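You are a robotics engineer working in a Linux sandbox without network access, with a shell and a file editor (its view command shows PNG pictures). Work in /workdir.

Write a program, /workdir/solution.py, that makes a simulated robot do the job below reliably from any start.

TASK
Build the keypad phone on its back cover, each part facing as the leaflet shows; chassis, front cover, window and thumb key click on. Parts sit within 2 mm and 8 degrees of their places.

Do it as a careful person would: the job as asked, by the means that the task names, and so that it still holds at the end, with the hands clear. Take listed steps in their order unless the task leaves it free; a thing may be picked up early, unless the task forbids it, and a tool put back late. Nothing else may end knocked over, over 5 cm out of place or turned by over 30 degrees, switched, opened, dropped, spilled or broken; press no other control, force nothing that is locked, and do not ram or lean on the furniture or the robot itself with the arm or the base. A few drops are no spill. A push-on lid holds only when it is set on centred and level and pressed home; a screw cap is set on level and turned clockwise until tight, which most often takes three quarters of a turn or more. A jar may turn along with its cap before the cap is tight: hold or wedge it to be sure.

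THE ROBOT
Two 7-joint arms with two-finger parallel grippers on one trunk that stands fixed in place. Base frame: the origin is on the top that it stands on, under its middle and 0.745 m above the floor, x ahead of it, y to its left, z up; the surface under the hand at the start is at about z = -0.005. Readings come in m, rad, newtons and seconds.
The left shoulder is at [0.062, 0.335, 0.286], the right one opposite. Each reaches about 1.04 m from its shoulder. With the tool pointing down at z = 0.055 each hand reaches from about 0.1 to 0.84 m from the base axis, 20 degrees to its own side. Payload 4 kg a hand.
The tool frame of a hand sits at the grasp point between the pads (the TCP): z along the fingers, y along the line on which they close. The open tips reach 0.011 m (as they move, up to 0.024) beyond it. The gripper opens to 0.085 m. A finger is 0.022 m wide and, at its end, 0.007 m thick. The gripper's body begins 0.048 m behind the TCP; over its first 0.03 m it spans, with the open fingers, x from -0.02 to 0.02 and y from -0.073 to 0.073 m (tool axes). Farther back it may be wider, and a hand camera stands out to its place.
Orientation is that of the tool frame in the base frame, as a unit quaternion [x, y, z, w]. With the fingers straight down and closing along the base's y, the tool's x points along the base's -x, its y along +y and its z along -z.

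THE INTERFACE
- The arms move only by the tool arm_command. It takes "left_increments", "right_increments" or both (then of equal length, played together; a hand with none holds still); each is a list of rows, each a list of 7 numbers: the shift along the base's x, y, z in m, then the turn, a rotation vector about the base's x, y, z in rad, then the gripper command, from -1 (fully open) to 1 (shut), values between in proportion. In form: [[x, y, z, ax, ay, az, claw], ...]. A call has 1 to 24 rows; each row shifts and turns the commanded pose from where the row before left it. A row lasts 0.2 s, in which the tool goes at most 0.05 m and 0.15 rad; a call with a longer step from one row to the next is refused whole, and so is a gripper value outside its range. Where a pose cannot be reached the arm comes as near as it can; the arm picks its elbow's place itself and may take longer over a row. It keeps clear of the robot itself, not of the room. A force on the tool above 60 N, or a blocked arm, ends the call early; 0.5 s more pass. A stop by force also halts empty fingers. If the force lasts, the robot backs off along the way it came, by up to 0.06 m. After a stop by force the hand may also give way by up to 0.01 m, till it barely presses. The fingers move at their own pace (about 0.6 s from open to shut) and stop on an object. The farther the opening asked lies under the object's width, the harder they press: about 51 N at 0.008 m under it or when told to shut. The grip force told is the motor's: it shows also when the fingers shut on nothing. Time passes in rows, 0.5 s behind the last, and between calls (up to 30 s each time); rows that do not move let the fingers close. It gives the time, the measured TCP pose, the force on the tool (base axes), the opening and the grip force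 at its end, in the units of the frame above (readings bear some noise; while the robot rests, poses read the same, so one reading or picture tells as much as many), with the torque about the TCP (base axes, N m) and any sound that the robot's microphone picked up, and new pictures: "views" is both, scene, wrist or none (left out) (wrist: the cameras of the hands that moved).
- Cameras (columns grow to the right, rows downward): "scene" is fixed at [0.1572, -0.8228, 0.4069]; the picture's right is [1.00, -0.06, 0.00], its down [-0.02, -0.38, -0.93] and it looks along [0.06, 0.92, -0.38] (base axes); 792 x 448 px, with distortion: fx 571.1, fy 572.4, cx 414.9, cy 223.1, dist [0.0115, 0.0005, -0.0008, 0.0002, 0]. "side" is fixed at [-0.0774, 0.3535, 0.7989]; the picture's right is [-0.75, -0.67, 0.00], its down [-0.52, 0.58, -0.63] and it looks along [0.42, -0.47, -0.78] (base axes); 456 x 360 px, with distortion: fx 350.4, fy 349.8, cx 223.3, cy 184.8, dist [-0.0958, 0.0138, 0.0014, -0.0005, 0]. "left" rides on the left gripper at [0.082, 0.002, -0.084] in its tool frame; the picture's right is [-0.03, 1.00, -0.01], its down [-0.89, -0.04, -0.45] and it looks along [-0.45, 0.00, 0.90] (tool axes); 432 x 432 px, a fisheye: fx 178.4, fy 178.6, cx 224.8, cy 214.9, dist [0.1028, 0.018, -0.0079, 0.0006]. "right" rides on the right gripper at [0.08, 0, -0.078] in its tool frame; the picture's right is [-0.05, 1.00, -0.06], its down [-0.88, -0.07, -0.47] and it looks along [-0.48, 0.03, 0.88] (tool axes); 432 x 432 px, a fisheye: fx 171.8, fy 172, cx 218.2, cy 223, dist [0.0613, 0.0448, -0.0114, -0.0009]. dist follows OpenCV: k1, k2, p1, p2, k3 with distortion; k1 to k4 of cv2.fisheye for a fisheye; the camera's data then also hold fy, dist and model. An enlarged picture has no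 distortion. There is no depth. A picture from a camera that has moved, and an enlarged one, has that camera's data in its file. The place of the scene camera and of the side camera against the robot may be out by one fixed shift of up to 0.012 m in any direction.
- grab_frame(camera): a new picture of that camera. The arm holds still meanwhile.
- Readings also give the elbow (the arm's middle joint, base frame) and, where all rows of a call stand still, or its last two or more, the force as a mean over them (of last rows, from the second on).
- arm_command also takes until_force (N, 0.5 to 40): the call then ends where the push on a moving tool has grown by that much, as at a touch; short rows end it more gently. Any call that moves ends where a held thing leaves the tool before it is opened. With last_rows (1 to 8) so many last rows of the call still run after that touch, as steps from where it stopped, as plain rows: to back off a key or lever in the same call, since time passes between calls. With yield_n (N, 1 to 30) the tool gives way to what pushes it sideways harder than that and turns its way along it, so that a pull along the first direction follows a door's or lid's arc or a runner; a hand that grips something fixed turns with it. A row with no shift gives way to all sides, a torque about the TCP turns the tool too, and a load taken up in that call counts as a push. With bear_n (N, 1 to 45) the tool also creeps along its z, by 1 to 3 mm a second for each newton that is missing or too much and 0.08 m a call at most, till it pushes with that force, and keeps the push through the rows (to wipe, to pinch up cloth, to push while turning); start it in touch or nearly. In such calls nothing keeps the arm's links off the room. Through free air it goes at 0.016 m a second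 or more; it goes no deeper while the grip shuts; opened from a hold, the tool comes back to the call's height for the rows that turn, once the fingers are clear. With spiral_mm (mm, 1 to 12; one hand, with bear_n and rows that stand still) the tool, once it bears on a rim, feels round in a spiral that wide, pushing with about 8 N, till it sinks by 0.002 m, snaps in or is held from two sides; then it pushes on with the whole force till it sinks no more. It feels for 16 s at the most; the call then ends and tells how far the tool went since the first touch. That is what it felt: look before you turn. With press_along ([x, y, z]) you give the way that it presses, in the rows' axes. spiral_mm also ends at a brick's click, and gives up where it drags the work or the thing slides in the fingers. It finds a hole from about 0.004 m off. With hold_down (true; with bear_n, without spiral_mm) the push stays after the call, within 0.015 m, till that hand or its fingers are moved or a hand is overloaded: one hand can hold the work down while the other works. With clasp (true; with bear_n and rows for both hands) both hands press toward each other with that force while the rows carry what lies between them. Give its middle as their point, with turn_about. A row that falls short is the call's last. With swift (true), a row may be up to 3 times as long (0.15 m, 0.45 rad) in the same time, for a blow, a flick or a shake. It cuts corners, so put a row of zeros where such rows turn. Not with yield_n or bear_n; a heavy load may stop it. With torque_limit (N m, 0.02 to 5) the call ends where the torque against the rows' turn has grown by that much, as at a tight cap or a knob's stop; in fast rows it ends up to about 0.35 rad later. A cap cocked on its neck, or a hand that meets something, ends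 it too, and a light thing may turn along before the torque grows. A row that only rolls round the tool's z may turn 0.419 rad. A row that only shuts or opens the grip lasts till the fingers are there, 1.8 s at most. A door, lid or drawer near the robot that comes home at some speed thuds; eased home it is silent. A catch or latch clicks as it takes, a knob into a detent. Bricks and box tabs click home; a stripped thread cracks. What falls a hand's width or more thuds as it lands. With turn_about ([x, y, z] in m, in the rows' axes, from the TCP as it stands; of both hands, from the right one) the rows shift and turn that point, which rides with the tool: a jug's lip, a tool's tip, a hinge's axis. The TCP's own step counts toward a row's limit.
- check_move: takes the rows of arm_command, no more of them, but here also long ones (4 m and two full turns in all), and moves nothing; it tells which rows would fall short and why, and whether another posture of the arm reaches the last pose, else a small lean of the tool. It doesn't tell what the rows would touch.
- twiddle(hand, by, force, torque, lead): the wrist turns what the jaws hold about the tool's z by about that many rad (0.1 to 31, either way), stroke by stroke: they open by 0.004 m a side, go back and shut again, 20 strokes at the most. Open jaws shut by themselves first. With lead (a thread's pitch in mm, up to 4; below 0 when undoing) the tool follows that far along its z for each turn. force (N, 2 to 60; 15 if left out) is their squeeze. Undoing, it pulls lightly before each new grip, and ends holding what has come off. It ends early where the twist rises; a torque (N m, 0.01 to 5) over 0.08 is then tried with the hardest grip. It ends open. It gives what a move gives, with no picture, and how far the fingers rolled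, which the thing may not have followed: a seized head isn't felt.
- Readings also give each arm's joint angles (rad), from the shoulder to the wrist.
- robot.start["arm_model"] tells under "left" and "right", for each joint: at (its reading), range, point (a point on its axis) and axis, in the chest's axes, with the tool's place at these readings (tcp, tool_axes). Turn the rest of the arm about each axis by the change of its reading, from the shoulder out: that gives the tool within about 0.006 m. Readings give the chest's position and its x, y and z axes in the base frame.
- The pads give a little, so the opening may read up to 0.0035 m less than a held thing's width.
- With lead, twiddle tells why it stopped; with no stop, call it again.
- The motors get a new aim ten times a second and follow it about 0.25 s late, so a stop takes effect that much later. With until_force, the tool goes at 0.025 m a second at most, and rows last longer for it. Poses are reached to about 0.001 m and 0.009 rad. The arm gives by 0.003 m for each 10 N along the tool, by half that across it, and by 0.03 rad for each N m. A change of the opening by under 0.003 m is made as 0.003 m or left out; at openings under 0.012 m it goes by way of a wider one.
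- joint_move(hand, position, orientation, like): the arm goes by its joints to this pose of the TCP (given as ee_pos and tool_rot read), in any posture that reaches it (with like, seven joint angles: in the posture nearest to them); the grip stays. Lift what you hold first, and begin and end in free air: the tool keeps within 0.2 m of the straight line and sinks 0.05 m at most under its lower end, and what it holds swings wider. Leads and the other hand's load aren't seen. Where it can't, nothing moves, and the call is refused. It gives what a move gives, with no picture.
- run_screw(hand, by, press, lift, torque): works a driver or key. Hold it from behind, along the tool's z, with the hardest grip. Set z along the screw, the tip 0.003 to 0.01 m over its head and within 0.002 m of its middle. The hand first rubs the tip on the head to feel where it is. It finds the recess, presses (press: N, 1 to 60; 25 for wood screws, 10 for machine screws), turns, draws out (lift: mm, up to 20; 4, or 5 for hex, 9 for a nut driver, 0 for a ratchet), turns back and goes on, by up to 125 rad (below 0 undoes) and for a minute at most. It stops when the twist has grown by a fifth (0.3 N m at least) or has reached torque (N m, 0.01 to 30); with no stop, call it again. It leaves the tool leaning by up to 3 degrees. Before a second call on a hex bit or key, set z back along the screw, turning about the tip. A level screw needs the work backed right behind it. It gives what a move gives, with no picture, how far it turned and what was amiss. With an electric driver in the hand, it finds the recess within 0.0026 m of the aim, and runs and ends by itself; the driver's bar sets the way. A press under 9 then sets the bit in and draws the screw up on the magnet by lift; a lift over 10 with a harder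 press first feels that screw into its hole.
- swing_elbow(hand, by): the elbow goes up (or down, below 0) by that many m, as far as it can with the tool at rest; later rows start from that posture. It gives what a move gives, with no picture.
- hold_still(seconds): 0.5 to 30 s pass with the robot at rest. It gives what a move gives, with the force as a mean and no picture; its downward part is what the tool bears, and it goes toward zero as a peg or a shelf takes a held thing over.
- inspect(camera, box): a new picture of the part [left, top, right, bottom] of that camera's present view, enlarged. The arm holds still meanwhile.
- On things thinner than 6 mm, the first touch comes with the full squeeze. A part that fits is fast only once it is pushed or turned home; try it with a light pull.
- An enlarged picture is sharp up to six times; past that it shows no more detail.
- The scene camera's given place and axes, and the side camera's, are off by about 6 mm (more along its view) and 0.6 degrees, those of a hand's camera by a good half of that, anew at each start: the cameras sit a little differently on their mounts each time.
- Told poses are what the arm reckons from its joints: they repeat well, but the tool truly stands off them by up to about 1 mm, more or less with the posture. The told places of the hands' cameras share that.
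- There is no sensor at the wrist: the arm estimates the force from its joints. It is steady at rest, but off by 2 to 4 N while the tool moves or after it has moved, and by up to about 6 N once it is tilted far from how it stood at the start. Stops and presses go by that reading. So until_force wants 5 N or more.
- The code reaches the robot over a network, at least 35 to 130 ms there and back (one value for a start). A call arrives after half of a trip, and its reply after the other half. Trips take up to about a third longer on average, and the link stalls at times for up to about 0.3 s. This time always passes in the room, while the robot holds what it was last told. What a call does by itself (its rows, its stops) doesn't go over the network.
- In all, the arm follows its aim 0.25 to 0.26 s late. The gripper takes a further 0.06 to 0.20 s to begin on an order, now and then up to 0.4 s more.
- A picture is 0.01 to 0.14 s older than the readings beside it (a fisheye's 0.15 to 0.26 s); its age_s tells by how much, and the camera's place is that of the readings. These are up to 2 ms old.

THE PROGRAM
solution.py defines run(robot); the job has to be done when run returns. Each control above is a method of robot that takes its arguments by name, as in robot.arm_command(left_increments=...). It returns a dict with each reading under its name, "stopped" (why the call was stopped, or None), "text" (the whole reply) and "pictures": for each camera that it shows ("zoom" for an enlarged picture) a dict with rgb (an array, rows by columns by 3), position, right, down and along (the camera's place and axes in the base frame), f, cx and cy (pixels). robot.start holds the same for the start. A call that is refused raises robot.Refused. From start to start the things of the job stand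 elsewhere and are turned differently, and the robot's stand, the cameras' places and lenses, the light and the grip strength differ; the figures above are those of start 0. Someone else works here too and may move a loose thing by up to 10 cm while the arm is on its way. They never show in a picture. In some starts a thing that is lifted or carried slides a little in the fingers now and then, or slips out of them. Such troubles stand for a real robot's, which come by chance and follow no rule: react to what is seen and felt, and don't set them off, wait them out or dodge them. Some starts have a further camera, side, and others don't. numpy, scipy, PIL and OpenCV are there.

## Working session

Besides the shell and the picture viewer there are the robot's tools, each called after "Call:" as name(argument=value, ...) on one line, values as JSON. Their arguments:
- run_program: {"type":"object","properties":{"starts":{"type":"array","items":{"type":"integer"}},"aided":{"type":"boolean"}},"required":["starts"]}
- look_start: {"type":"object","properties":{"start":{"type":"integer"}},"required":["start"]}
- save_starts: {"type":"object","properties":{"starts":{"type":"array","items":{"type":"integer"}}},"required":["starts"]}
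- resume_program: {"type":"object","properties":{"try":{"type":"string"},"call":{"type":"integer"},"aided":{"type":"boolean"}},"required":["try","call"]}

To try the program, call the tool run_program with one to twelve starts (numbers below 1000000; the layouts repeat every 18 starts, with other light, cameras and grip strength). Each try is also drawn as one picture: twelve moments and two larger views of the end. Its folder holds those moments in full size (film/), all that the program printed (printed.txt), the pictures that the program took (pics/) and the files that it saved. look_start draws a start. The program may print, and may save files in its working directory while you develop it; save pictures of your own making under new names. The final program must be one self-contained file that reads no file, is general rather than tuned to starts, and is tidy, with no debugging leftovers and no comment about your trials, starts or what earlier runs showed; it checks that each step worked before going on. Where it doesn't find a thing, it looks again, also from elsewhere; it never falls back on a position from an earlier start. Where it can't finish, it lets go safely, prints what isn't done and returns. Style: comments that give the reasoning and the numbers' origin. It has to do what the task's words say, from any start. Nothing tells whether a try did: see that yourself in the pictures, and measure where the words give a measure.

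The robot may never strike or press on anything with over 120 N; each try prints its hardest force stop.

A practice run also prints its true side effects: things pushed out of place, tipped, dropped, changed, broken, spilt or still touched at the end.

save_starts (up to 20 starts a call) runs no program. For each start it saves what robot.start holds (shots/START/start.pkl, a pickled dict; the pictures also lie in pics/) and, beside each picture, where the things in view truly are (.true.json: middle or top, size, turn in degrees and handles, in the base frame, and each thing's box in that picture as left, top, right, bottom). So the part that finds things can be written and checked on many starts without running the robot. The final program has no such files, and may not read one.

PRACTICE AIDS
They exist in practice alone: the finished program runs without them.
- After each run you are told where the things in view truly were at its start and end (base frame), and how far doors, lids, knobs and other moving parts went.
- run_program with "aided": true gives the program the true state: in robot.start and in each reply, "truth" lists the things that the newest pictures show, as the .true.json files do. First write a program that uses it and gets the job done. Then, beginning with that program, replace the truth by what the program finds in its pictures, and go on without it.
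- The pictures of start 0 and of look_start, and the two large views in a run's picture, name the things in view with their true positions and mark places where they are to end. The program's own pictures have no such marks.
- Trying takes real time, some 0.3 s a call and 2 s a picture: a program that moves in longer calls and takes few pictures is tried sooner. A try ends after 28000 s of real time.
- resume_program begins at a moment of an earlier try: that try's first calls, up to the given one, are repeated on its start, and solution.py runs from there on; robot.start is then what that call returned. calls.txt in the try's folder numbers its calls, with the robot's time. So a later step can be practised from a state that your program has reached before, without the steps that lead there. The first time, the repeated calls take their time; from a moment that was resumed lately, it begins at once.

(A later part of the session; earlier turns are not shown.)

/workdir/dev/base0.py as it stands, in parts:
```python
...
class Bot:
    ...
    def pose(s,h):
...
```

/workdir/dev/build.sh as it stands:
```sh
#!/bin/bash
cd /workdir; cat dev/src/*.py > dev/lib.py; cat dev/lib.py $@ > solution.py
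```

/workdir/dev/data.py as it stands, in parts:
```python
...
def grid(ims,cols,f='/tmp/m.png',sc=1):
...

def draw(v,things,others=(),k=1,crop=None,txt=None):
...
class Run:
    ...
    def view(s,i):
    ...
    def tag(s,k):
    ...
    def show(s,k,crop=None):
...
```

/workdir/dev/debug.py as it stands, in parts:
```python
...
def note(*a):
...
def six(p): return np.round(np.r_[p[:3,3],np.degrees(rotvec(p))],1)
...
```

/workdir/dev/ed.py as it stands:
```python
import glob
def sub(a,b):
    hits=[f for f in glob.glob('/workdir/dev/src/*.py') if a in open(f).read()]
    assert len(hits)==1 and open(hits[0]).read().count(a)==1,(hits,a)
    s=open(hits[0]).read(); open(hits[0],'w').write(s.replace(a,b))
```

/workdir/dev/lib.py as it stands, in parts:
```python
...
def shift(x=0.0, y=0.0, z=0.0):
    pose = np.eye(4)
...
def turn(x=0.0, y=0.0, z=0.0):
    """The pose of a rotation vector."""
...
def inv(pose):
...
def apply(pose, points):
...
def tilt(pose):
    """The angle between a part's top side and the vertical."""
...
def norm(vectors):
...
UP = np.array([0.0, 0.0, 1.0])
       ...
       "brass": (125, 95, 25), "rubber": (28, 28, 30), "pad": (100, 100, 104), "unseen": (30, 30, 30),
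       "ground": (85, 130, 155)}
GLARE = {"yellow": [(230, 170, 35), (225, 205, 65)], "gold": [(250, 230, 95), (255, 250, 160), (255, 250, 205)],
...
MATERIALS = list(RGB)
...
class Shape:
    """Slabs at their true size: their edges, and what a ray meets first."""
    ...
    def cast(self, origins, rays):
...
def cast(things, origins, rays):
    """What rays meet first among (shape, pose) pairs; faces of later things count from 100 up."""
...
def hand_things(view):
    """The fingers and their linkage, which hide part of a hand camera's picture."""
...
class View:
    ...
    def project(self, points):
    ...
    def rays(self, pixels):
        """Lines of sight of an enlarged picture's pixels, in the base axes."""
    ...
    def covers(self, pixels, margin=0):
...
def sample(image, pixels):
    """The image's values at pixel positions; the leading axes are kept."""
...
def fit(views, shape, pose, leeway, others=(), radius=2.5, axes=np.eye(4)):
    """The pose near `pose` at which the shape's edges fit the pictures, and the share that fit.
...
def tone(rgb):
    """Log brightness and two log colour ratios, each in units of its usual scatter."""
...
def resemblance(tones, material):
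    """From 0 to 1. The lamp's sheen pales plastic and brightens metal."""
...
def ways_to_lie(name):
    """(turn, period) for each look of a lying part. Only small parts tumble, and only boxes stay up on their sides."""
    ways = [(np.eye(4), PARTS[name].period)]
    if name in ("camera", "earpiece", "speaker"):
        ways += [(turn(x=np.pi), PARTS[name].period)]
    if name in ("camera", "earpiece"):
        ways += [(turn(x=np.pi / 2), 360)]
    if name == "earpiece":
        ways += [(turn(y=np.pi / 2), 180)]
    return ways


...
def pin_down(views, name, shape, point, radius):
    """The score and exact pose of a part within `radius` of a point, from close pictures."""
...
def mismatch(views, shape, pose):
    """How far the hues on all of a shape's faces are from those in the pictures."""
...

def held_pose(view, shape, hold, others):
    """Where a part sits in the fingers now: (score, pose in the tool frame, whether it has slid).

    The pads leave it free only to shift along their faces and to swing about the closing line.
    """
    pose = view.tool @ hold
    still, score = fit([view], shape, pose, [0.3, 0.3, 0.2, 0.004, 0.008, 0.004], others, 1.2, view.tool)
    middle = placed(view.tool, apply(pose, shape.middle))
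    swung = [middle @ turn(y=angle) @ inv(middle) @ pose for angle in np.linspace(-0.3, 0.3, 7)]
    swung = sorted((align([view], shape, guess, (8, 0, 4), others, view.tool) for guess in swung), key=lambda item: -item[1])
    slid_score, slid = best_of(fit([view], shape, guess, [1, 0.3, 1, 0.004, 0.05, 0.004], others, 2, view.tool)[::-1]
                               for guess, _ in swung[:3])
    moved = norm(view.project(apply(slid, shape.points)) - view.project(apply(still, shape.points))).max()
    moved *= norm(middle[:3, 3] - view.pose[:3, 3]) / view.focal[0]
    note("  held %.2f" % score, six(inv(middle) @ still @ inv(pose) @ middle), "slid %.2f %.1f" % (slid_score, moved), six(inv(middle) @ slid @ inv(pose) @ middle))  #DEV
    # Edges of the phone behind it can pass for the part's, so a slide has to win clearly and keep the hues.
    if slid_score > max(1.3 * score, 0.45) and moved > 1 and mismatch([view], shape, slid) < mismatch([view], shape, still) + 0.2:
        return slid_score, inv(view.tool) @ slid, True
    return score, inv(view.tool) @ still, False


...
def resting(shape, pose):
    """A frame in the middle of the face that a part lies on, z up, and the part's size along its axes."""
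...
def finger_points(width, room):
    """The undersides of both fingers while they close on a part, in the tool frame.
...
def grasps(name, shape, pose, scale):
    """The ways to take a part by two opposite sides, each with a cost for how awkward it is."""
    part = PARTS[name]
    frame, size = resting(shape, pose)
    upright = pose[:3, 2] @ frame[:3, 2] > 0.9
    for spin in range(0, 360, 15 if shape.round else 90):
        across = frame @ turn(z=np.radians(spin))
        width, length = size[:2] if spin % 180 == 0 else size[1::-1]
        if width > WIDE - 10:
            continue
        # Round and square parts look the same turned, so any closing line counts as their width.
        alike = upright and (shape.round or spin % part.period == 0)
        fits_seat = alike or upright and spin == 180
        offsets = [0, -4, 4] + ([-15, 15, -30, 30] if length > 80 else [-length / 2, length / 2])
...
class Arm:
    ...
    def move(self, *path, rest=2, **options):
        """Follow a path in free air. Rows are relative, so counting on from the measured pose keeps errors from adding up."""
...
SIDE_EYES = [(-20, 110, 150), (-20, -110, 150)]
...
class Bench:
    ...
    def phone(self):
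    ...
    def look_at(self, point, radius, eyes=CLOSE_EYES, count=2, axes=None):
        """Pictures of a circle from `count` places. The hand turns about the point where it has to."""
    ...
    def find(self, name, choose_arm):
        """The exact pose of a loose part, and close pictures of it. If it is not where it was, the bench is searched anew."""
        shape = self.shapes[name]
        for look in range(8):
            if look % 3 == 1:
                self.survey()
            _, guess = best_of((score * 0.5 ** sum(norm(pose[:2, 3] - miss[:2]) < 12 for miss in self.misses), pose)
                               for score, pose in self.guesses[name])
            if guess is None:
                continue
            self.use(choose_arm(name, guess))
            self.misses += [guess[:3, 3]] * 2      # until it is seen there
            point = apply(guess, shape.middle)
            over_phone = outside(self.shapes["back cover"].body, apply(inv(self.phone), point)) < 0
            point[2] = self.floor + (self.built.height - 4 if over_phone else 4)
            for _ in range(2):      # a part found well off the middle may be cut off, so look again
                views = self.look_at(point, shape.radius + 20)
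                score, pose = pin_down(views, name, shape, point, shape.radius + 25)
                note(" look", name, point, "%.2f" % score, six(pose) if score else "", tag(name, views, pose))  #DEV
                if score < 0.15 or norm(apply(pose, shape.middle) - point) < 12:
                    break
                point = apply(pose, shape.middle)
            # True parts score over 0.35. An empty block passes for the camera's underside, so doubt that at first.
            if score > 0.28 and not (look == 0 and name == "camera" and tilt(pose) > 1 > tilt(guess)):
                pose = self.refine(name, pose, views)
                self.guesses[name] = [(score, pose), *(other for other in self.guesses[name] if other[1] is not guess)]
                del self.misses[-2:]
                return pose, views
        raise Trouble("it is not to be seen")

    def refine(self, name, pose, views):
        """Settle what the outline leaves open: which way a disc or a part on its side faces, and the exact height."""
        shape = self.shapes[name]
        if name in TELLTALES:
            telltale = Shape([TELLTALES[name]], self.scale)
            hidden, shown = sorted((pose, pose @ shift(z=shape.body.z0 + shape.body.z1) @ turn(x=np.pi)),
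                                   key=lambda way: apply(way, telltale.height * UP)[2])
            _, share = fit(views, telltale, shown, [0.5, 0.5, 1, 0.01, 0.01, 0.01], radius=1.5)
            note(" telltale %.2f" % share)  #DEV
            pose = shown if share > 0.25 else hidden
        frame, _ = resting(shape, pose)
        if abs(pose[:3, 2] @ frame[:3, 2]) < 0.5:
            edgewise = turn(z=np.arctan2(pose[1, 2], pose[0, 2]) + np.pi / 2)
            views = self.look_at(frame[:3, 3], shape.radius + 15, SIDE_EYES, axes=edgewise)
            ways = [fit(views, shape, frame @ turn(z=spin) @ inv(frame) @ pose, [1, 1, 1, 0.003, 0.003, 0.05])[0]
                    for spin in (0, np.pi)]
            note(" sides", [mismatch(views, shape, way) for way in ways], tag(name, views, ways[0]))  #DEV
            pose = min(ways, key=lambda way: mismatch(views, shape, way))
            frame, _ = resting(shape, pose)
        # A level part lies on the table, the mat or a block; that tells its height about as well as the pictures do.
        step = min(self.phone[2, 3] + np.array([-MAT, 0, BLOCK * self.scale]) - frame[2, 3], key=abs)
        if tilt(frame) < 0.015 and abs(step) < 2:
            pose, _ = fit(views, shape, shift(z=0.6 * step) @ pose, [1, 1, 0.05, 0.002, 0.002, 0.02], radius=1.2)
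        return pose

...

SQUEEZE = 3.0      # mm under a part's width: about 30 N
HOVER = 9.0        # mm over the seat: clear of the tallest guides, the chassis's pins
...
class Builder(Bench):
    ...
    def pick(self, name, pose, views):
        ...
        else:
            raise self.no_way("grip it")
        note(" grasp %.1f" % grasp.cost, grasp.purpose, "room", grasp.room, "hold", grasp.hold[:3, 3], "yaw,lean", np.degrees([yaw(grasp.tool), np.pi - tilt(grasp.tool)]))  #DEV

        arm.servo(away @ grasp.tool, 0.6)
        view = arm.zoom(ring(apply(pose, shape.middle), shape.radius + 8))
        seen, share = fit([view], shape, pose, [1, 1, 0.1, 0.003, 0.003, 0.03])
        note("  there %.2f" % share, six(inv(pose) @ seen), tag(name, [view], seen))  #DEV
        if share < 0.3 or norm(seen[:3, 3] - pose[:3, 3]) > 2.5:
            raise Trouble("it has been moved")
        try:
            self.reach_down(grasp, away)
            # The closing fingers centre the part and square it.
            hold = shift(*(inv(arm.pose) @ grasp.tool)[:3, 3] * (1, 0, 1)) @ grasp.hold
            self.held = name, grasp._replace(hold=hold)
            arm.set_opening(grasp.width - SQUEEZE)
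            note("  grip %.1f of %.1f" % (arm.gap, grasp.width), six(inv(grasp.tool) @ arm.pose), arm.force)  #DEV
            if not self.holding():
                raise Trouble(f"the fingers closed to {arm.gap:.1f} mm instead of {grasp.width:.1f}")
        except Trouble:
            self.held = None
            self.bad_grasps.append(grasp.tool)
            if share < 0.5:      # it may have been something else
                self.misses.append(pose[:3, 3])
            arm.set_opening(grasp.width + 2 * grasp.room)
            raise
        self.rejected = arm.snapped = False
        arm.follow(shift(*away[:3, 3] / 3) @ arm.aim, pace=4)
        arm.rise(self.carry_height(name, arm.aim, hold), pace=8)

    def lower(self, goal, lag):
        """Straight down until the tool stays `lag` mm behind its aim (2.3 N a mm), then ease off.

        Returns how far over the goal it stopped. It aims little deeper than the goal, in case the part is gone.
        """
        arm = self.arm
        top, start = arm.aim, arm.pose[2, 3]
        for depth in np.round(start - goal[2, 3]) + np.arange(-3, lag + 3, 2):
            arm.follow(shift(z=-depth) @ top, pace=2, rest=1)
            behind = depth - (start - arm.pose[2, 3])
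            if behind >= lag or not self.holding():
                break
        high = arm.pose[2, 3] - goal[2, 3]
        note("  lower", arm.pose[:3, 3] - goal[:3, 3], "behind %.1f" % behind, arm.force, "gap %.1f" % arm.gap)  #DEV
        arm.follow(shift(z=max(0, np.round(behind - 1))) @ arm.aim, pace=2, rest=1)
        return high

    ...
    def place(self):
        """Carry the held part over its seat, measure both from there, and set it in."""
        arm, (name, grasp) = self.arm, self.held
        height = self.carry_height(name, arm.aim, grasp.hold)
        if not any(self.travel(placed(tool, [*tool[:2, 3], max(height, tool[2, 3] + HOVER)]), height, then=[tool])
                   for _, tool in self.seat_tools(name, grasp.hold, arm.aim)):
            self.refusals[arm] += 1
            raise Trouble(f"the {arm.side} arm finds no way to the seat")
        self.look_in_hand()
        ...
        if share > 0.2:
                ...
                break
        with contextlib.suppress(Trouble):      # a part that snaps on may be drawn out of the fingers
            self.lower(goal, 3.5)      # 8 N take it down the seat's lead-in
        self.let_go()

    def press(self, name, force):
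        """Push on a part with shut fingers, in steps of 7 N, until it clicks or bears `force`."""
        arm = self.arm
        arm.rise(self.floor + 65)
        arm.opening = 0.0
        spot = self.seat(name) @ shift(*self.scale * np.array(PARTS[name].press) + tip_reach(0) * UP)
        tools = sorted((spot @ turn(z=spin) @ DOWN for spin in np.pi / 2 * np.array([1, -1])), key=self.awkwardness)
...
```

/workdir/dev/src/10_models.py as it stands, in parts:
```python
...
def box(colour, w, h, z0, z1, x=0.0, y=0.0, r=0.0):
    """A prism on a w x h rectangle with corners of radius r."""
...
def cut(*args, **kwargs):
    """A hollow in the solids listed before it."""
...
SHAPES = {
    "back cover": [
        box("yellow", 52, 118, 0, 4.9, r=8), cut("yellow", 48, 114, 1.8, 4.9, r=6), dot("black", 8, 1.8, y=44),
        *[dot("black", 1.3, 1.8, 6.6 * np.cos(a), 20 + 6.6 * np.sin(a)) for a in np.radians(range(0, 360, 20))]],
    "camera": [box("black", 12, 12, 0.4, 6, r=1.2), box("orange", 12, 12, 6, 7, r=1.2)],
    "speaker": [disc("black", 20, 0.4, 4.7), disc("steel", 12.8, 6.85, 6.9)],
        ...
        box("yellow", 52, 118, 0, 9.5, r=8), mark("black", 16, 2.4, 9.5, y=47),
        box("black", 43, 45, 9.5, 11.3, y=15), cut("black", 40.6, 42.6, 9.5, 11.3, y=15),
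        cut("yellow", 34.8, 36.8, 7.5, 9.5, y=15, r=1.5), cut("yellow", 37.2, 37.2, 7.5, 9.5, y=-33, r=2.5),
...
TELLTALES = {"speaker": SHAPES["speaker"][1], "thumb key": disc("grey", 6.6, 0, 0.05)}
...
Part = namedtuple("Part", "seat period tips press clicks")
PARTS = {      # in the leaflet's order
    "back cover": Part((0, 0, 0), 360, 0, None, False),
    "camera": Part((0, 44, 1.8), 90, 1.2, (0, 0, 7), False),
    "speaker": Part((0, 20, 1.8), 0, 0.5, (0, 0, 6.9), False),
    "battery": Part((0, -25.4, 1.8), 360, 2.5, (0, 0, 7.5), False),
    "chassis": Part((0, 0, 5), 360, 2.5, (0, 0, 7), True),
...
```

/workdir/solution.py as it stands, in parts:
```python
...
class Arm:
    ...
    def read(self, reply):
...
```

```bash
cd /workdir && grep -h -B3 "been moved" runs/023_start34/log.txt | grep -E "look|there" | head -4 | cut -c1-130; grep -h -B1 "been moved" runs/01[5-9]*/log.txt runs/021*/log.txt runs/023_start31/log.txt| grep there | cut -c1-80; cat > dev/_a.py <<'E'
from data import *
import re
ims=[]
for d in sorted(glob.glob('/workdir/runs/01[78]*')+glob.glob('/workdir/runs/023*')):
    for l in open(d+'/log.txt'):
        if l.startswith(' look front'):
            R=Run(d.split('/')[-1]); n,V,shape,pose=R.tag(int(l.split('#')[1])); view=V[0]
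            pixels = view.project(apply(pose, shape.points))
            pixels = np.stack(np.meshgrid(*np.linspace(pixels.min(0), pixels.max(0), 60).T), axis=-1).reshape(-1, 2)
            hits = cast([(shape, pose), *hand_things(view)], view.pose[:3, 3], view.rays(pixels)); colours = sample(view.rgb, pixels)
            shown = view.covers(pixels) & (hits.face >= 0) & (hits.face < 99) & ~hits.upright
            print(d[-11:],l.split(']')[1][:5],[(MATERIALS[m],np.median(colours[shown&(hits.material==m)],0),round(float(resemblance(tone(np.median(colours[shown&(hits.material==m)],0)),m)),2)) for m in np.unique(hits.material[shown])])
            break
R=Run('023_start34')
for l in open(R.dir+'/log.txt'):
    if l.startswith('  there'): k=int(l.split('#')[1])
    if 'been moved' in l: break
grid(R.show(k-1)+R.show(k),3,sc=.8)
E
dev/py dev/_a.py
```

```text
 look battery [243.43 -69.88  16.56] 0.43 [207.4 -28.6  14.7  -1.9  17.3  81.7] #30
  there 0.01 [-0.2  0.  -0.  -0.   0.   0.1] #31
 look battery [232.33 -65.6   15.99] 0.40 [262.8 -69.   18.4 -25.5 -22.5 -94.3] #33
  there 0.20 [-0.3 -0.1  0.2 -0.1  0.  -0.1] #34
  there 0.00 [ 0.  0.  0. -0. -0. -0.] #40
  there 0.00 [ 0.  0. -0.  0.  0. -0.] #43
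  there 0.00 [ 0.  0.  0.  0.  0. -0.] #46
  there 0.00 [ 0.  0.  0.  0. -0.  0.] #49
  there 0.00 [ 0.  0.  0. -0.  0. -0.] #52
  there 0.00 [-0.  0.  0.  0.  0.  0.] #55
  there 0.06 [ 0.2 -0.2 -0.1 -0.   0.  -0.1] #116
  there 0.05 [ 0.2 -0.  -0.   0.1  0.1  0.5] #97
  there 0.09 [ 0.2 -0.   0.1  0.   0.3 -0. ] #146
017_start12  0.32 [('yellow', array([212., 158.,  36.]), 0.97), ('black', array([83., 62., 25.]), 0.16)]
/017_start4  0.42 [('yellow', array([184., 138.,  36.]), 0.96), ('black', array([60., 53., 24.]), 0.23)]
/017_start9  0.34 [('yellow', array([232., 207.,  64.]), 0.99), ('black', array([86. , 87. , 46.5]), 0.31)]
018_start18  0.35 [('yellow', array([225., 167.,  36.]), 1.0), ('black', array([109. ,  82.5,  39. ]), 0.17)]
018_start19  0.39 [('yellow', array([193., 150.,  48.]), 0.89), ('black', array([72.5, 61.5, 33. ]), 0.28)]
018_start20  0.36 [('yellow', array([251., 186.,  95.]), 0.78), ('black', array([112.5,  86.5,  57. ]), 0.26)]
018_start21  0.44 [('yellow', array([200., 136.,  46.]), 0.84), ('black', array([60., 44., 28.]), 0.27)]
018_start23  0.44 [('yellow', array([183., 131.,  62.]), 0.89), ('black', array([65., 53., 32.]), 0.31)]
018_start24  0.39 [('yellow', array([207., 165.,  43.]), 0.83), ('black', array([75., 65., 35.]), 0.28)]
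018_start26  0.29 [('yellow', array([221., 170.,  29.]), 0.93), ('black', array([93., 72., 33.]), 0.18)]
023_start23  0.46 [('yellow', array([193. , 138.5,  65. ]), 0.89), ('black', array([62., 47., 31.]), 0.3)]
023_start33  0.43 [('yellow', array([210., 162.,  49.]), 0.82), ('black', array([72., 61., 36.]), 0.32)]
```

View /tmp/m.png

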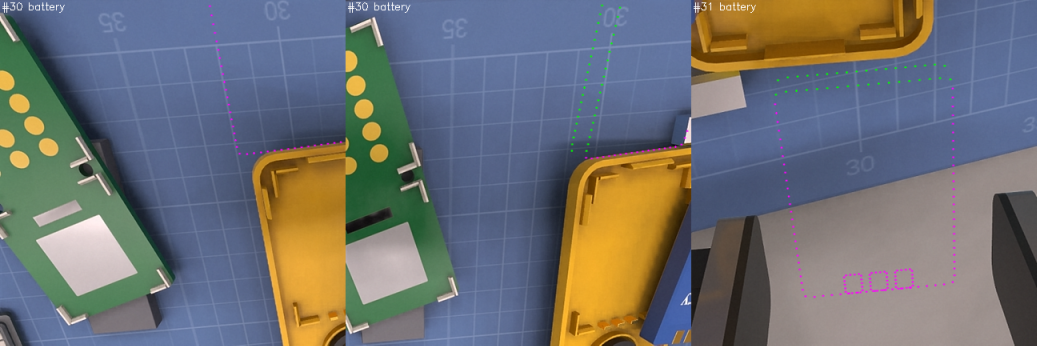

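```bash
cd /workdir && cat > dev/_e.py <<'E'
from ed import sub
sub('''box("black", 43, 45, 9.5, 11.3, y=15), cut("black", 40.6, 42.6, 9.5, 11.3, y=15),''','''box("brown", 43, 45, 9.5, 11.3, y=15), cut("brown", 40.6, 42.6, 9.5, 11.3, y=15),''')
sub('''       "ground": (85, 130, 155)}''','''       "brown": (72, 60, 33), "ground": (85, 130, 155)}''')
sub('''Part((0, -25.4, 1.8), 360, 2.5,''','''Part((0, -25.4, 1.8), 360, 3.3,''')
sub('''    if name in ("camera", "earpiece", "speaker"):
        ways += [(turn(x=np.pi), PARTS[name].period)]
    if name in ("camera", "earpiece"):
        ways += [(turn(x=np.pi / 2), 360)]
''','''    if name in ("camera", "earpiece", "speaker"):
        ways += [(turn(x=np.pi), PARTS[name].period), (turn(x=np.pi / 2), 360)]
    if name in ("buzzer", "thumb key"):
        ways += [(turn(x=np.pi / 2), 180)]
''')
sub('''    """(turn, period) for each look of a lying part. Only small parts tumble, and only boxes stay up on their sides."""''',
'''    """(turn, period) for each outline that a lying part may show. Only the small parts tumble when they fall."""''')
sub('''            for _ in range(2):      # a part found well off the middle may be cut off, so look again
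''','''            for _ in range(3):      # a part found well off the middle may be cut off, so look again
''')
sub('''                point = apply(pose, shape.middle)
            # True parts score over 0.35. An empty block passes for the camera's underside, so doubt that at first.
            if score > 0.28 and not (look == 0 and name == "camera" and tilt(pose) > 1 > tilt(guess)):
''','''                point, score = apply(pose, shape.middle), 0.0
            # True parts score about 0.6. Blocks look much like the small black parts, above all like the camera's underside.
            doubtful = look == 0 and name == "camera" and tilt(pose) > 1 > tilt(guess)
            if score > (0.44 if name in ("camera", "speaker") else 0.3) and not doubtful:
''')
sub('''        if name in TELLTALES:
            telltale = Shape([TELLTALES[name]], self.scale)
            hidden, shown = sorted((pose, pose @ shift(z=shape.body.z0 + shape.body.z1) @ turn(x=np.pi)),
                                   key=lambda way: apply(way, telltale.height * UP)[2])
            _, share = fit(views, telltale, shown, [0.5, 0.5, 1, 0.01, 0.01, 0.01], radius=1.5)
            note(" telltale %.2f" % share)  #DEV
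            pose = shown if share > 0.25 else hidden
        frame, _ = resting(shape, pose)
        if abs(pose[:3, 2] @ frame[:3, 2]) < 0.5:
            edgewise = turn(z=np.arctan2(pose[1, 2], pose[0, 2]) + np.pi / 2)
            views = self.look_at(frame[:3, 3], shape.radius + 15, SIDE_EYES, axes=edgewise)
            ways = [fit(views, shape, frame @ turn(z=spin) @ inv(frame) @ pose, [1, 1, 1, 0.003, 0.003, 0.05])[0]
                    for spin in (0, np.pi)]
            note(" sides", [mismatch(views, shape, way) for way in ways], tag(name, views, ways[0]))  #DEV
            pose = min(ways, key=lambda way: mismatch(views, shape, way))
            frame, _ = resting(shape, pose)
''','''        if abs(pose[2, 2]) < 0.7 and shape.small:
            edgewise = turn(z=np.arctan2(pose[1, 2], pose[0, 2]) + np.pi / 2)
            views = self.look_at(apply(pose, shape.middle), shape.radius + 15, SIDE_EYES, axes=edgewise)
        pose = right_way_round(views, name, shape, pose, self.scale)
        tag(name, views, pose)  #DEV
        frame, _ = resting(shape, pose)
''')
sub('''def held_pose(''','''def right_way_round(views, name, shape, pose, scale):
    """The pose as it is, or with top and underside swapped. A part on its side has to be pictured from both of them."""
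    on_side = abs(pose[2, 2]) < 0.7 and shape.small
    if not on_side and name not in TELLTALES:
        return pose
    steepest = np.eye(3)[np.argmax(np.abs(pose[2, :2]))]
    ways = [pose, pose @ shift(z=shape.body.z0 + shape.body.z1) @ turn(*np.pi * steepest)]
    if on_side:
        ways = [fit(views, shape, way, [1, 1, 1, 0.003, 0.003, 0.05])[0] for way in ways]
    if name not in TELLTALES:
        note(" sides", [mismatch(views, shape, way) for way in ways])  #DEV
        return min(ways, key=lambda way: mismatch(views, shape, way))
    telltale = Shape([TELLTALES[name]], scale)
    ways.sort(key=lambda way: apply(way, telltale.height * UP)[2])
    under, over = (fit(views, telltale, way, [0.7] * 3 + [0.01] * 3, radius=1.5)[1] for way in ways)
    note(" telltale %.2f %.2f" % (under, over))  #DEV
    # In sight, most of its rim is found; lying underneath, next to none.
    return ways[over > (under if on_side else 0.25)]


def held_pose(''')
sub('''        if share < 0.3 or norm(seen[:3, 3] - pose[:3, 3]) > 2.5:
            raise''','''        if share < 0.22 or norm(seen[:3, 3] - pose[:3, 3]) > 2.5:
            self.misses.append(pose[:3, 3])
            raise''')
sub('''            if share < 0.5:      # it may have been something else
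                self.misses.append(pose[:3, 3])
''','''            self.misses.append(pose[:3, 3])      # it may have been something else
''')
sub('''    upright = pose[:3, 2] @ frame[:3, 2] > 0.9
    for spin in range(0, 360, 15 if shape.round else 90):''','''    facing = pose[:3, 2] @ frame[:3, 2]
    upright = facing > 0.9
    for spin in range(0, 360, 15 if shape.round and abs(facing) > 0.9 else 90):''')
sub('''        with contextlib.suppress(Trouble):      # a part that snaps on may be drawn out of the fingers
            self.lower(goal, 3.5)      # 8 N take it down the seat's lead-in
''','''        with contextlib.suppress(Trouble):      # a part that snaps on may be drawn out of the fingers
            if name == "battery":
                # Fingers that open below the back cover's rim wedge in it and lift it out of its stops.
                tips = apply(arm.pose, finger_points(grasp.width, 2))[:, 2].min()
                rim = self.phone[2, 3] + self.shapes["back cover"].height
                arm.move(shift(z=np.round(rim + 1.3 - tips)) @ arm.aim, pace=2)
            else:
                self.lower(goal, 3.5)      # 8 N take it down the seat's lead-in
            note("  lower end", arm.pose[:3, 3] - goal[:3, 3], arm.force)  #DEV
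''')
sub('''        """Straight down until the tool stays `lag` mm behind its aim (2.3 N a mm), then ease off.

        Returns how far over the goal it stopped. It aims little deeper than the goal, in case the part is gone.
        """''','''        """Straight down until the tool stays `lag` mm behind its aim (2.3 N a mm), then ease off.

        It aims little deeper than the goal, in case the part is gone.
        """''')
sub('''        high = arm.pose[2, 3] - goal[2, 3]
        note("  lower", ''','''        note("  lower", ''')
sub('''pace=2, rest=1)
        return high
''','''pace=2, rest=1)
''')
sub('''# mm under a part's width: about 30 N''','''# mm under a part's width: 16 to 30 N; a harder grip only rides up more''')
E
dev/py dev/_e.py; dev/build.sh dev/debug.py
cat > dev/_a.py <<'E'
from data import *
import time
ims=[]
for r,k,name in [('023_start28',60,'speaker'),('023_start28',72,'speaker'),('023_start28',68,'speaker'),('023_start28',58,'speaker'),('022_start23',10,'thumb key'),('018_start19',70,'thumb key'),('022_start23',6,'buzzer')]:
    R=Run(r); n,V,sh,p=R.tag(k); t=time.time()
    shape=Shape(SHAPES[name],R.scale); c=apply(p,sh.middle); c[2]=R.axes[2,3]+4
    s,pose=pin_down(V,name,shape,c,35); p2=right_way_round(V,name,shape,pose,R.scale)
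    print(r,k,name,'%.2f'%s,six(pose),p2[:3,2],'%.0fs'%(time.time()-t))
    if k==60: ims+=[draw(v,[(shape,p2)],k=2,crop=250) for v in V]
grid(ims,2)
E
dev/py dev/_a.py
```

```text
 telltale 0.18 0.31
023_start28 60 speaker 0.33 [285.6 127.6   9.1   4.9 125.  125. ] [ 0.08  1.   -0.  ] 2s
 telltale 0.18 0.63
023_start28 72 speaker 0.39 [ 163.5 -209.4    2.4    2.     4.9    0. ] [ 0.09 -0.03  1.  ] 2s
 telltale 0.14 0.03
023_start28 68 speaker 0.25 [ 20.1 289.2   4.  167.4  -0.1  -2.5] [-0.03 -0.22 -0.98] 2s
 telltale 0.21 0.01
023_start28 58 speaker 0.79 [ 227.1   28.1    5.6 -180.     0.    -0. ] [ 0.  0. -1.] 1s
 telltale 0.43 0.84
022_start23 10 thumb key 0.81 [342.5 -30.5   0.8   0.   -0.   -0. ] [ 0.  0. -1.] 1s
 telltale 0.19 0.16
018_start19 70 thumb key 0.71 [ 342.7 -167.8   -2.1   -0.     0.     0. ] [0. 0. 1.] 1s
022_start23 6 buzzer 0.55 [ 284.7 -220.8   -0.5    1.3    4.9    0. ] [ 0.09 -0.02  1.  ] 1s
```

View /tmp/m.png

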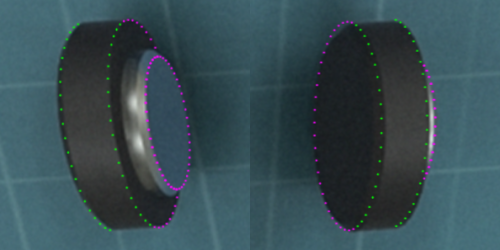

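```bash
cd /workdir && cat > dev/_e.py <<'E'
from ed import sub
sub('''            # True parts score about 0.6. Blocks look much like the small black parts, above all like the camera's underside.
            doubtful = look == 0 and name == "camera" and tilt(pose) > 1 > tilt(guess)
            if score > (0.44 if name in ("camera", "speaker") else 0.3) and not doubtful:
''','''            if score > 0.15 and convincing(name, shape, score, pose, surprise=look == 0 and tilt(pose) > 0.9 > tilt(guess)):
''')
sub('''def mismatch(''','''def convincing(name, shape, score, pose, surprise):
    """Whether a match is the part; true ones score about 0.6. surprise: it has tumbled, and no other place was tried yet."""
    if shape.round and abs(pose[2, 2]) < 0.7:      # a disc on its rim mirrors the mat and shows few edges
        return score > (0.3 if surprise else 0.22)
    # Blocks look much like the small black parts, above all like the camera's underside.
    return score > (0.44 if name in ("camera", "speaker") else 0.3) and not (surprise and name == "camera")


def mismatch(''')
E
dev/py dev/_e.py; dev/build.sh dev/debug.py; python3 -c "import ast;ast.parse(open('solution.py').read())"; (cd dev; nohup ./py pin_test.py > /tmp/pin.txt 2>&1 &  nohup ./py spot_test.py > /tmp/spot.txt 2>&1 &) ; sleep 2; echo started
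```

```text
started
```

Call:
run_program(starts=[28,34,35,20])

```text
start 28: the program ran to its end; ended at 682 s after 552 calls; force stops 0; side effects: none; picture: runs/024_start28/film.png
truly, at the start (base frame, m): phone battery middle [0.325, 0.071, 0.01], turned -98.0 degrees; loudspeaker middle [0.266, 0.12, 0.002], turned -71.0 degrees; camera module middle [0.351, 0.198, 0.009], turned -96.0 degrees; buzzer motor middle [0.321, -0.134, 0.009], turned -95.0 degrees; earpiece middle [0.316, -0.189, 0.009], turned -95.0 degrees; main board middle [0.2, -0.138, 0.009], turned -88.0 degrees; screen module middle [0.314, -0.248, 0.008], turned -79.0 degrees; keypad middle [0.25, -0.258, 0.004], turned -83.0 degrees; chassis middle [0.209, 0.078, 0.006], turned -112.0 degrees; front cover middle [0.234, 0.222, 0.004], turned 47.0 degrees; screen window middle [0.177, -0.275, 0.007], turned -103.0 degrees; thumb key middle [0.164, -0.211, 0.008], turned -93.0 degrees; keypad phone leaflet middle [0.509, -0.134, 0.118], turned -88.0 degrees; back cover middle [0.242, -0.028, 0.003], turned -95.0 degrees; green round plug middle [0.29, 0.413, 0.001], turned 175.0 degrees
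truly, at the end (base frame, m): phone battery middle [0.217, -0.026, 0.005], turned -95.0 degrees; loudspeaker middle [0.262, -0.03, 0.004], turned -78.0 degrees; camera module middle [0.285, -0.032, 0.005], turned -95.0 degrees; buzzer motor middle [0.289, -0.019, 0.014], turned -12.0 degrees; earpiece middle [0.288, -0.041, 0.014], turned -94.0 degrees; main board middle [0.233, -0.028, 0.014], turned -94.0 degrees; screen module middle [0.257, -0.03, 0.016], turned -94.0 degrees; keypad middle [0.209, -0.026, 0.019], turned -95.0 degrees; chassis middle [0.242, -0.028, 0.011], turned -94.0 degrees; front cover middle [0.242, -0.028, 0.016], turned -94.0 degrees; screen window middle [0.257, -0.029, 0.022], turned -95.0 degrees; thumb key middle [0.221, -0.027, 0.023], turned -98.0 degrees
The phone is built.

start 34: the program ran to its end; ended at 780 s after 646 calls; force stops 0; side effects: none; picture: runs/024_start34/film.png
truly, at the start (base frame, m): phone battery middle [0.407, 0.091, 0.009], turned -80.0 degrees; loudspeaker middle [0.362, 0.209, 0.002], turned -100.0 degrees; camera module middle [0.412, 0.211, 0.009], turned -97.0 degrees; buzzer motor middle [0.372, -0.116, 0.008], turned -97.0 degrees; earpiece middle [0.365, -0.169, 0.008], turned -97.0 degrees; main board middle [0.233, -0.116, 0.008], turned -80.0 degrees; screen module middle [0.215, -0.186, 0.007], turned -94.0 degrees; keypad middle [0.293, -0.174, 0.009], turned -97.0 degrees; chassis middle [0.287, 0.293, 0.004], turned 139.0 degrees; front cover middle [0.292, 0.087, 0.004], turned 68.0 degrees; screen window middle [0.22, -0.254, 0.007], turned -103.0 degrees; thumb key middle [0.334, -0.242, 0.001], turned -150.0 degrees; keypad phone leaflet middle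 [0.554, 0.009, 0.136], turned -96.0 degrees; green round plug middle [0.363, 0.43, 0.0], turned 173.0 degrees; blue small plug middle [0.295, 0.398, -0.001], turned 131.0 degrees; back cover middle [0.298, -0.008, 0.002], turned -97.0 degrees
truly, at the end (base frame, m): phone battery middle [0.274, -0.005, 0.004], turned -97.0 degrees; loudspeaker middle [0.317, -0.011, 0.004], turned -106.0 degrees; camera module middle [0.341, -0.014, 0.004], turned -97.0 degrees; buzzer motor middle [0.345, -0.001, 0.013], turned -177.0 degrees; earpiece middle [0.343, -0.023, 0.013], turned -97.0 degrees; main board middle [0.289, -0.008, 0.013], turned -97.0 degrees; screen module middle [0.312, -0.011, 0.015], turned -97.0 degrees; keypad middle [0.266, -0.005, 0.018], turned -97.0 degrees; chassis middle [0.298, -0.008, 0.01], turned -97.0 degrees; front cover middle [0.298, -0.008, 0.016], turned -97.0 degrees; screen window middle [0.313, -0.01, 0.021], turned -96.0 degrees; thumb key middle [0.277, -0.006, 0.022], turned -157.0 degrees
board: it is not in its seat
The phone is built.

start 35: the program ran to its end; ended at 749 s after 623 calls; force stops 0; side effects: none; picture: runs/024_start35/film.png
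truly, at the start (base frame, m): phone battery middle [0.354, 0.13, 0.01], turned -86.0 degrees; loudspeaker middle [0.337, 0.181, 0.003], turned -91.0 degrees; camera module middle [0.331, -0.118, 0.01], turned -94.0 degrees; buzzer motor middle [0.354, 0.253, 0.01], turned -94.0 degrees; earpiece middle [0.334, -0.066, 0.01], turned -82.0 degrees; main board middle [0.233, -0.059, 0.009], turned -83.0 degrees; screen module middle [0.195, -0.13, 0.009], turned -92.0 degrees; keypad middle [0.323, -0.16, 0.01], turned -89.0 degrees; chassis middle [0.24, 0.298, 0.006], turned -57.0 degrees; front cover middle [0.258, 0.15, 0.005], turned 132.0 degrees; screen window middle [0.194, -0.203, 0.008], turned -96.0 degrees; thumb key middle [0.273, -0.221, 0.002], turned 103.0 degrees; keypad phone leaflet middle [0.535, 0.007, 0.125], turned -92.0 degrees; back cover middle [0.256, 0.035, 0.004], turned -94.0 degrees; green round plug middle [0.295, 0.476, 0.002], turned 176.0 degrees; blue small plug middle [0.223, 0.457, 0.0], turned -179.0 degrees
truly, at the end (base frame, m): phone battery middle [0.233, 0.037, 0.005], turned -94.0 degrees; loudspeaker middle [0.275, 0.034, 0.005], turned -126.0 degrees; camera module middle [0.298, 0.032, 0.005], turned -94.0 degrees; earpiece middle [0.3, 0.023, 0.014], turned -94.0 degrees; main board middle [0.248, 0.036, 0.014], turned -94.0 degrees; screen module middle [0.27, 0.034, 0.016], turned -94.0 degrees; keypad middle [0.225, 0.038, 0.019], turned -94.0 degrees; chassis middle [0.256, 0.035, 0.011], turned -94.0 degrees; front cover middle [0.256, 0.035, 0.017], turned -94.0 degrees; screen window middle [0.271, 0.034, 0.022], turned -94.0 degrees; thumb key middle [0.236, 0.037, 0.023], turned 75.0 degrees
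thumb key: it has been moved
The phone is built.

start 20: the program ran to its end; ended at 799 s after 628 calls; force stops 0; side effects: none; picture: runs/024_start20/film.png
truly, at the start (base frame, m): phone battery middle [0.322, 0.18, 0.003], turned -111.0 degrees; loudspeaker middle [0.379, 0.153, 0.003], turned -97.0 degrees; camera module middle [0.388, 0.23, 0.01], turned -96.0 degrees; buzzer motor middle [0.355, -0.092, 0.009], turned -96.0 degrees; earpiece middle [0.35, -0.145, 0.009], turned -96.0 degrees; main board middle [0.249, -0.093, 0.009], turned -98.0 degrees; screen module middle [0.203, -0.157, 0.008], turned -118.0 degrees; keypad middle [0.289, -0.18, 0.011], turned -93.0 degrees; chassis middle [0.254, 0.319, 0.004], turned 127.0 degrees; front cover middle [0.294, 0.095, 0.005], turned -108.0 degrees; screen window middle [0.211, -0.227, 0.007], turned -101.0 degrees; thumb key middle [0.256, -0.215, 0.002], turned -24.0 degrees; keypad phone leaflet middle [0.521, -0.13, 0.125], turned -95.0 degrees; back cover middle [0.281, 0.013, 0.003], turned -96.0 degrees; green round plug middle [0.338, 0.452, 0.001], turned 174.0 degrees
truly, at the end (base frame, m): phone battery middle [0.256, 0.016, 0.005], turned -96.0 degrees; loudspeaker middle [0.299, 0.01, 0.005], turned -164.0 degrees; earpiece middle [0.324, -0.001, 0.014], turned -96.0 degrees; main board middle [0.272, 0.013, 0.014], turned -96.0 degrees; screen module middle [0.294, 0.01, 0.016], turned -96.0 degrees; keypad middle [0.249, 0.016, 0.018], turned -96.0 degrees; chassis middle [0.28, 0.013, 0.011], turned -96.0 degrees; front cover middle [0.28, 0.013, 0.016], turned -96.0 degrees; screen window middle [0.295, 0.011, 0.022], turned -95.0 degrees;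 thumb key middle [0.259, 0.014, 0.023], turned -30.0 degrees
thumb key: stopped in row 5 (left hand): the force on the tool changed by as much as was asked; the commanded pose now lies on the row's line, as far along as the tool got
thumb key: it has been moved
The phone is built.
```

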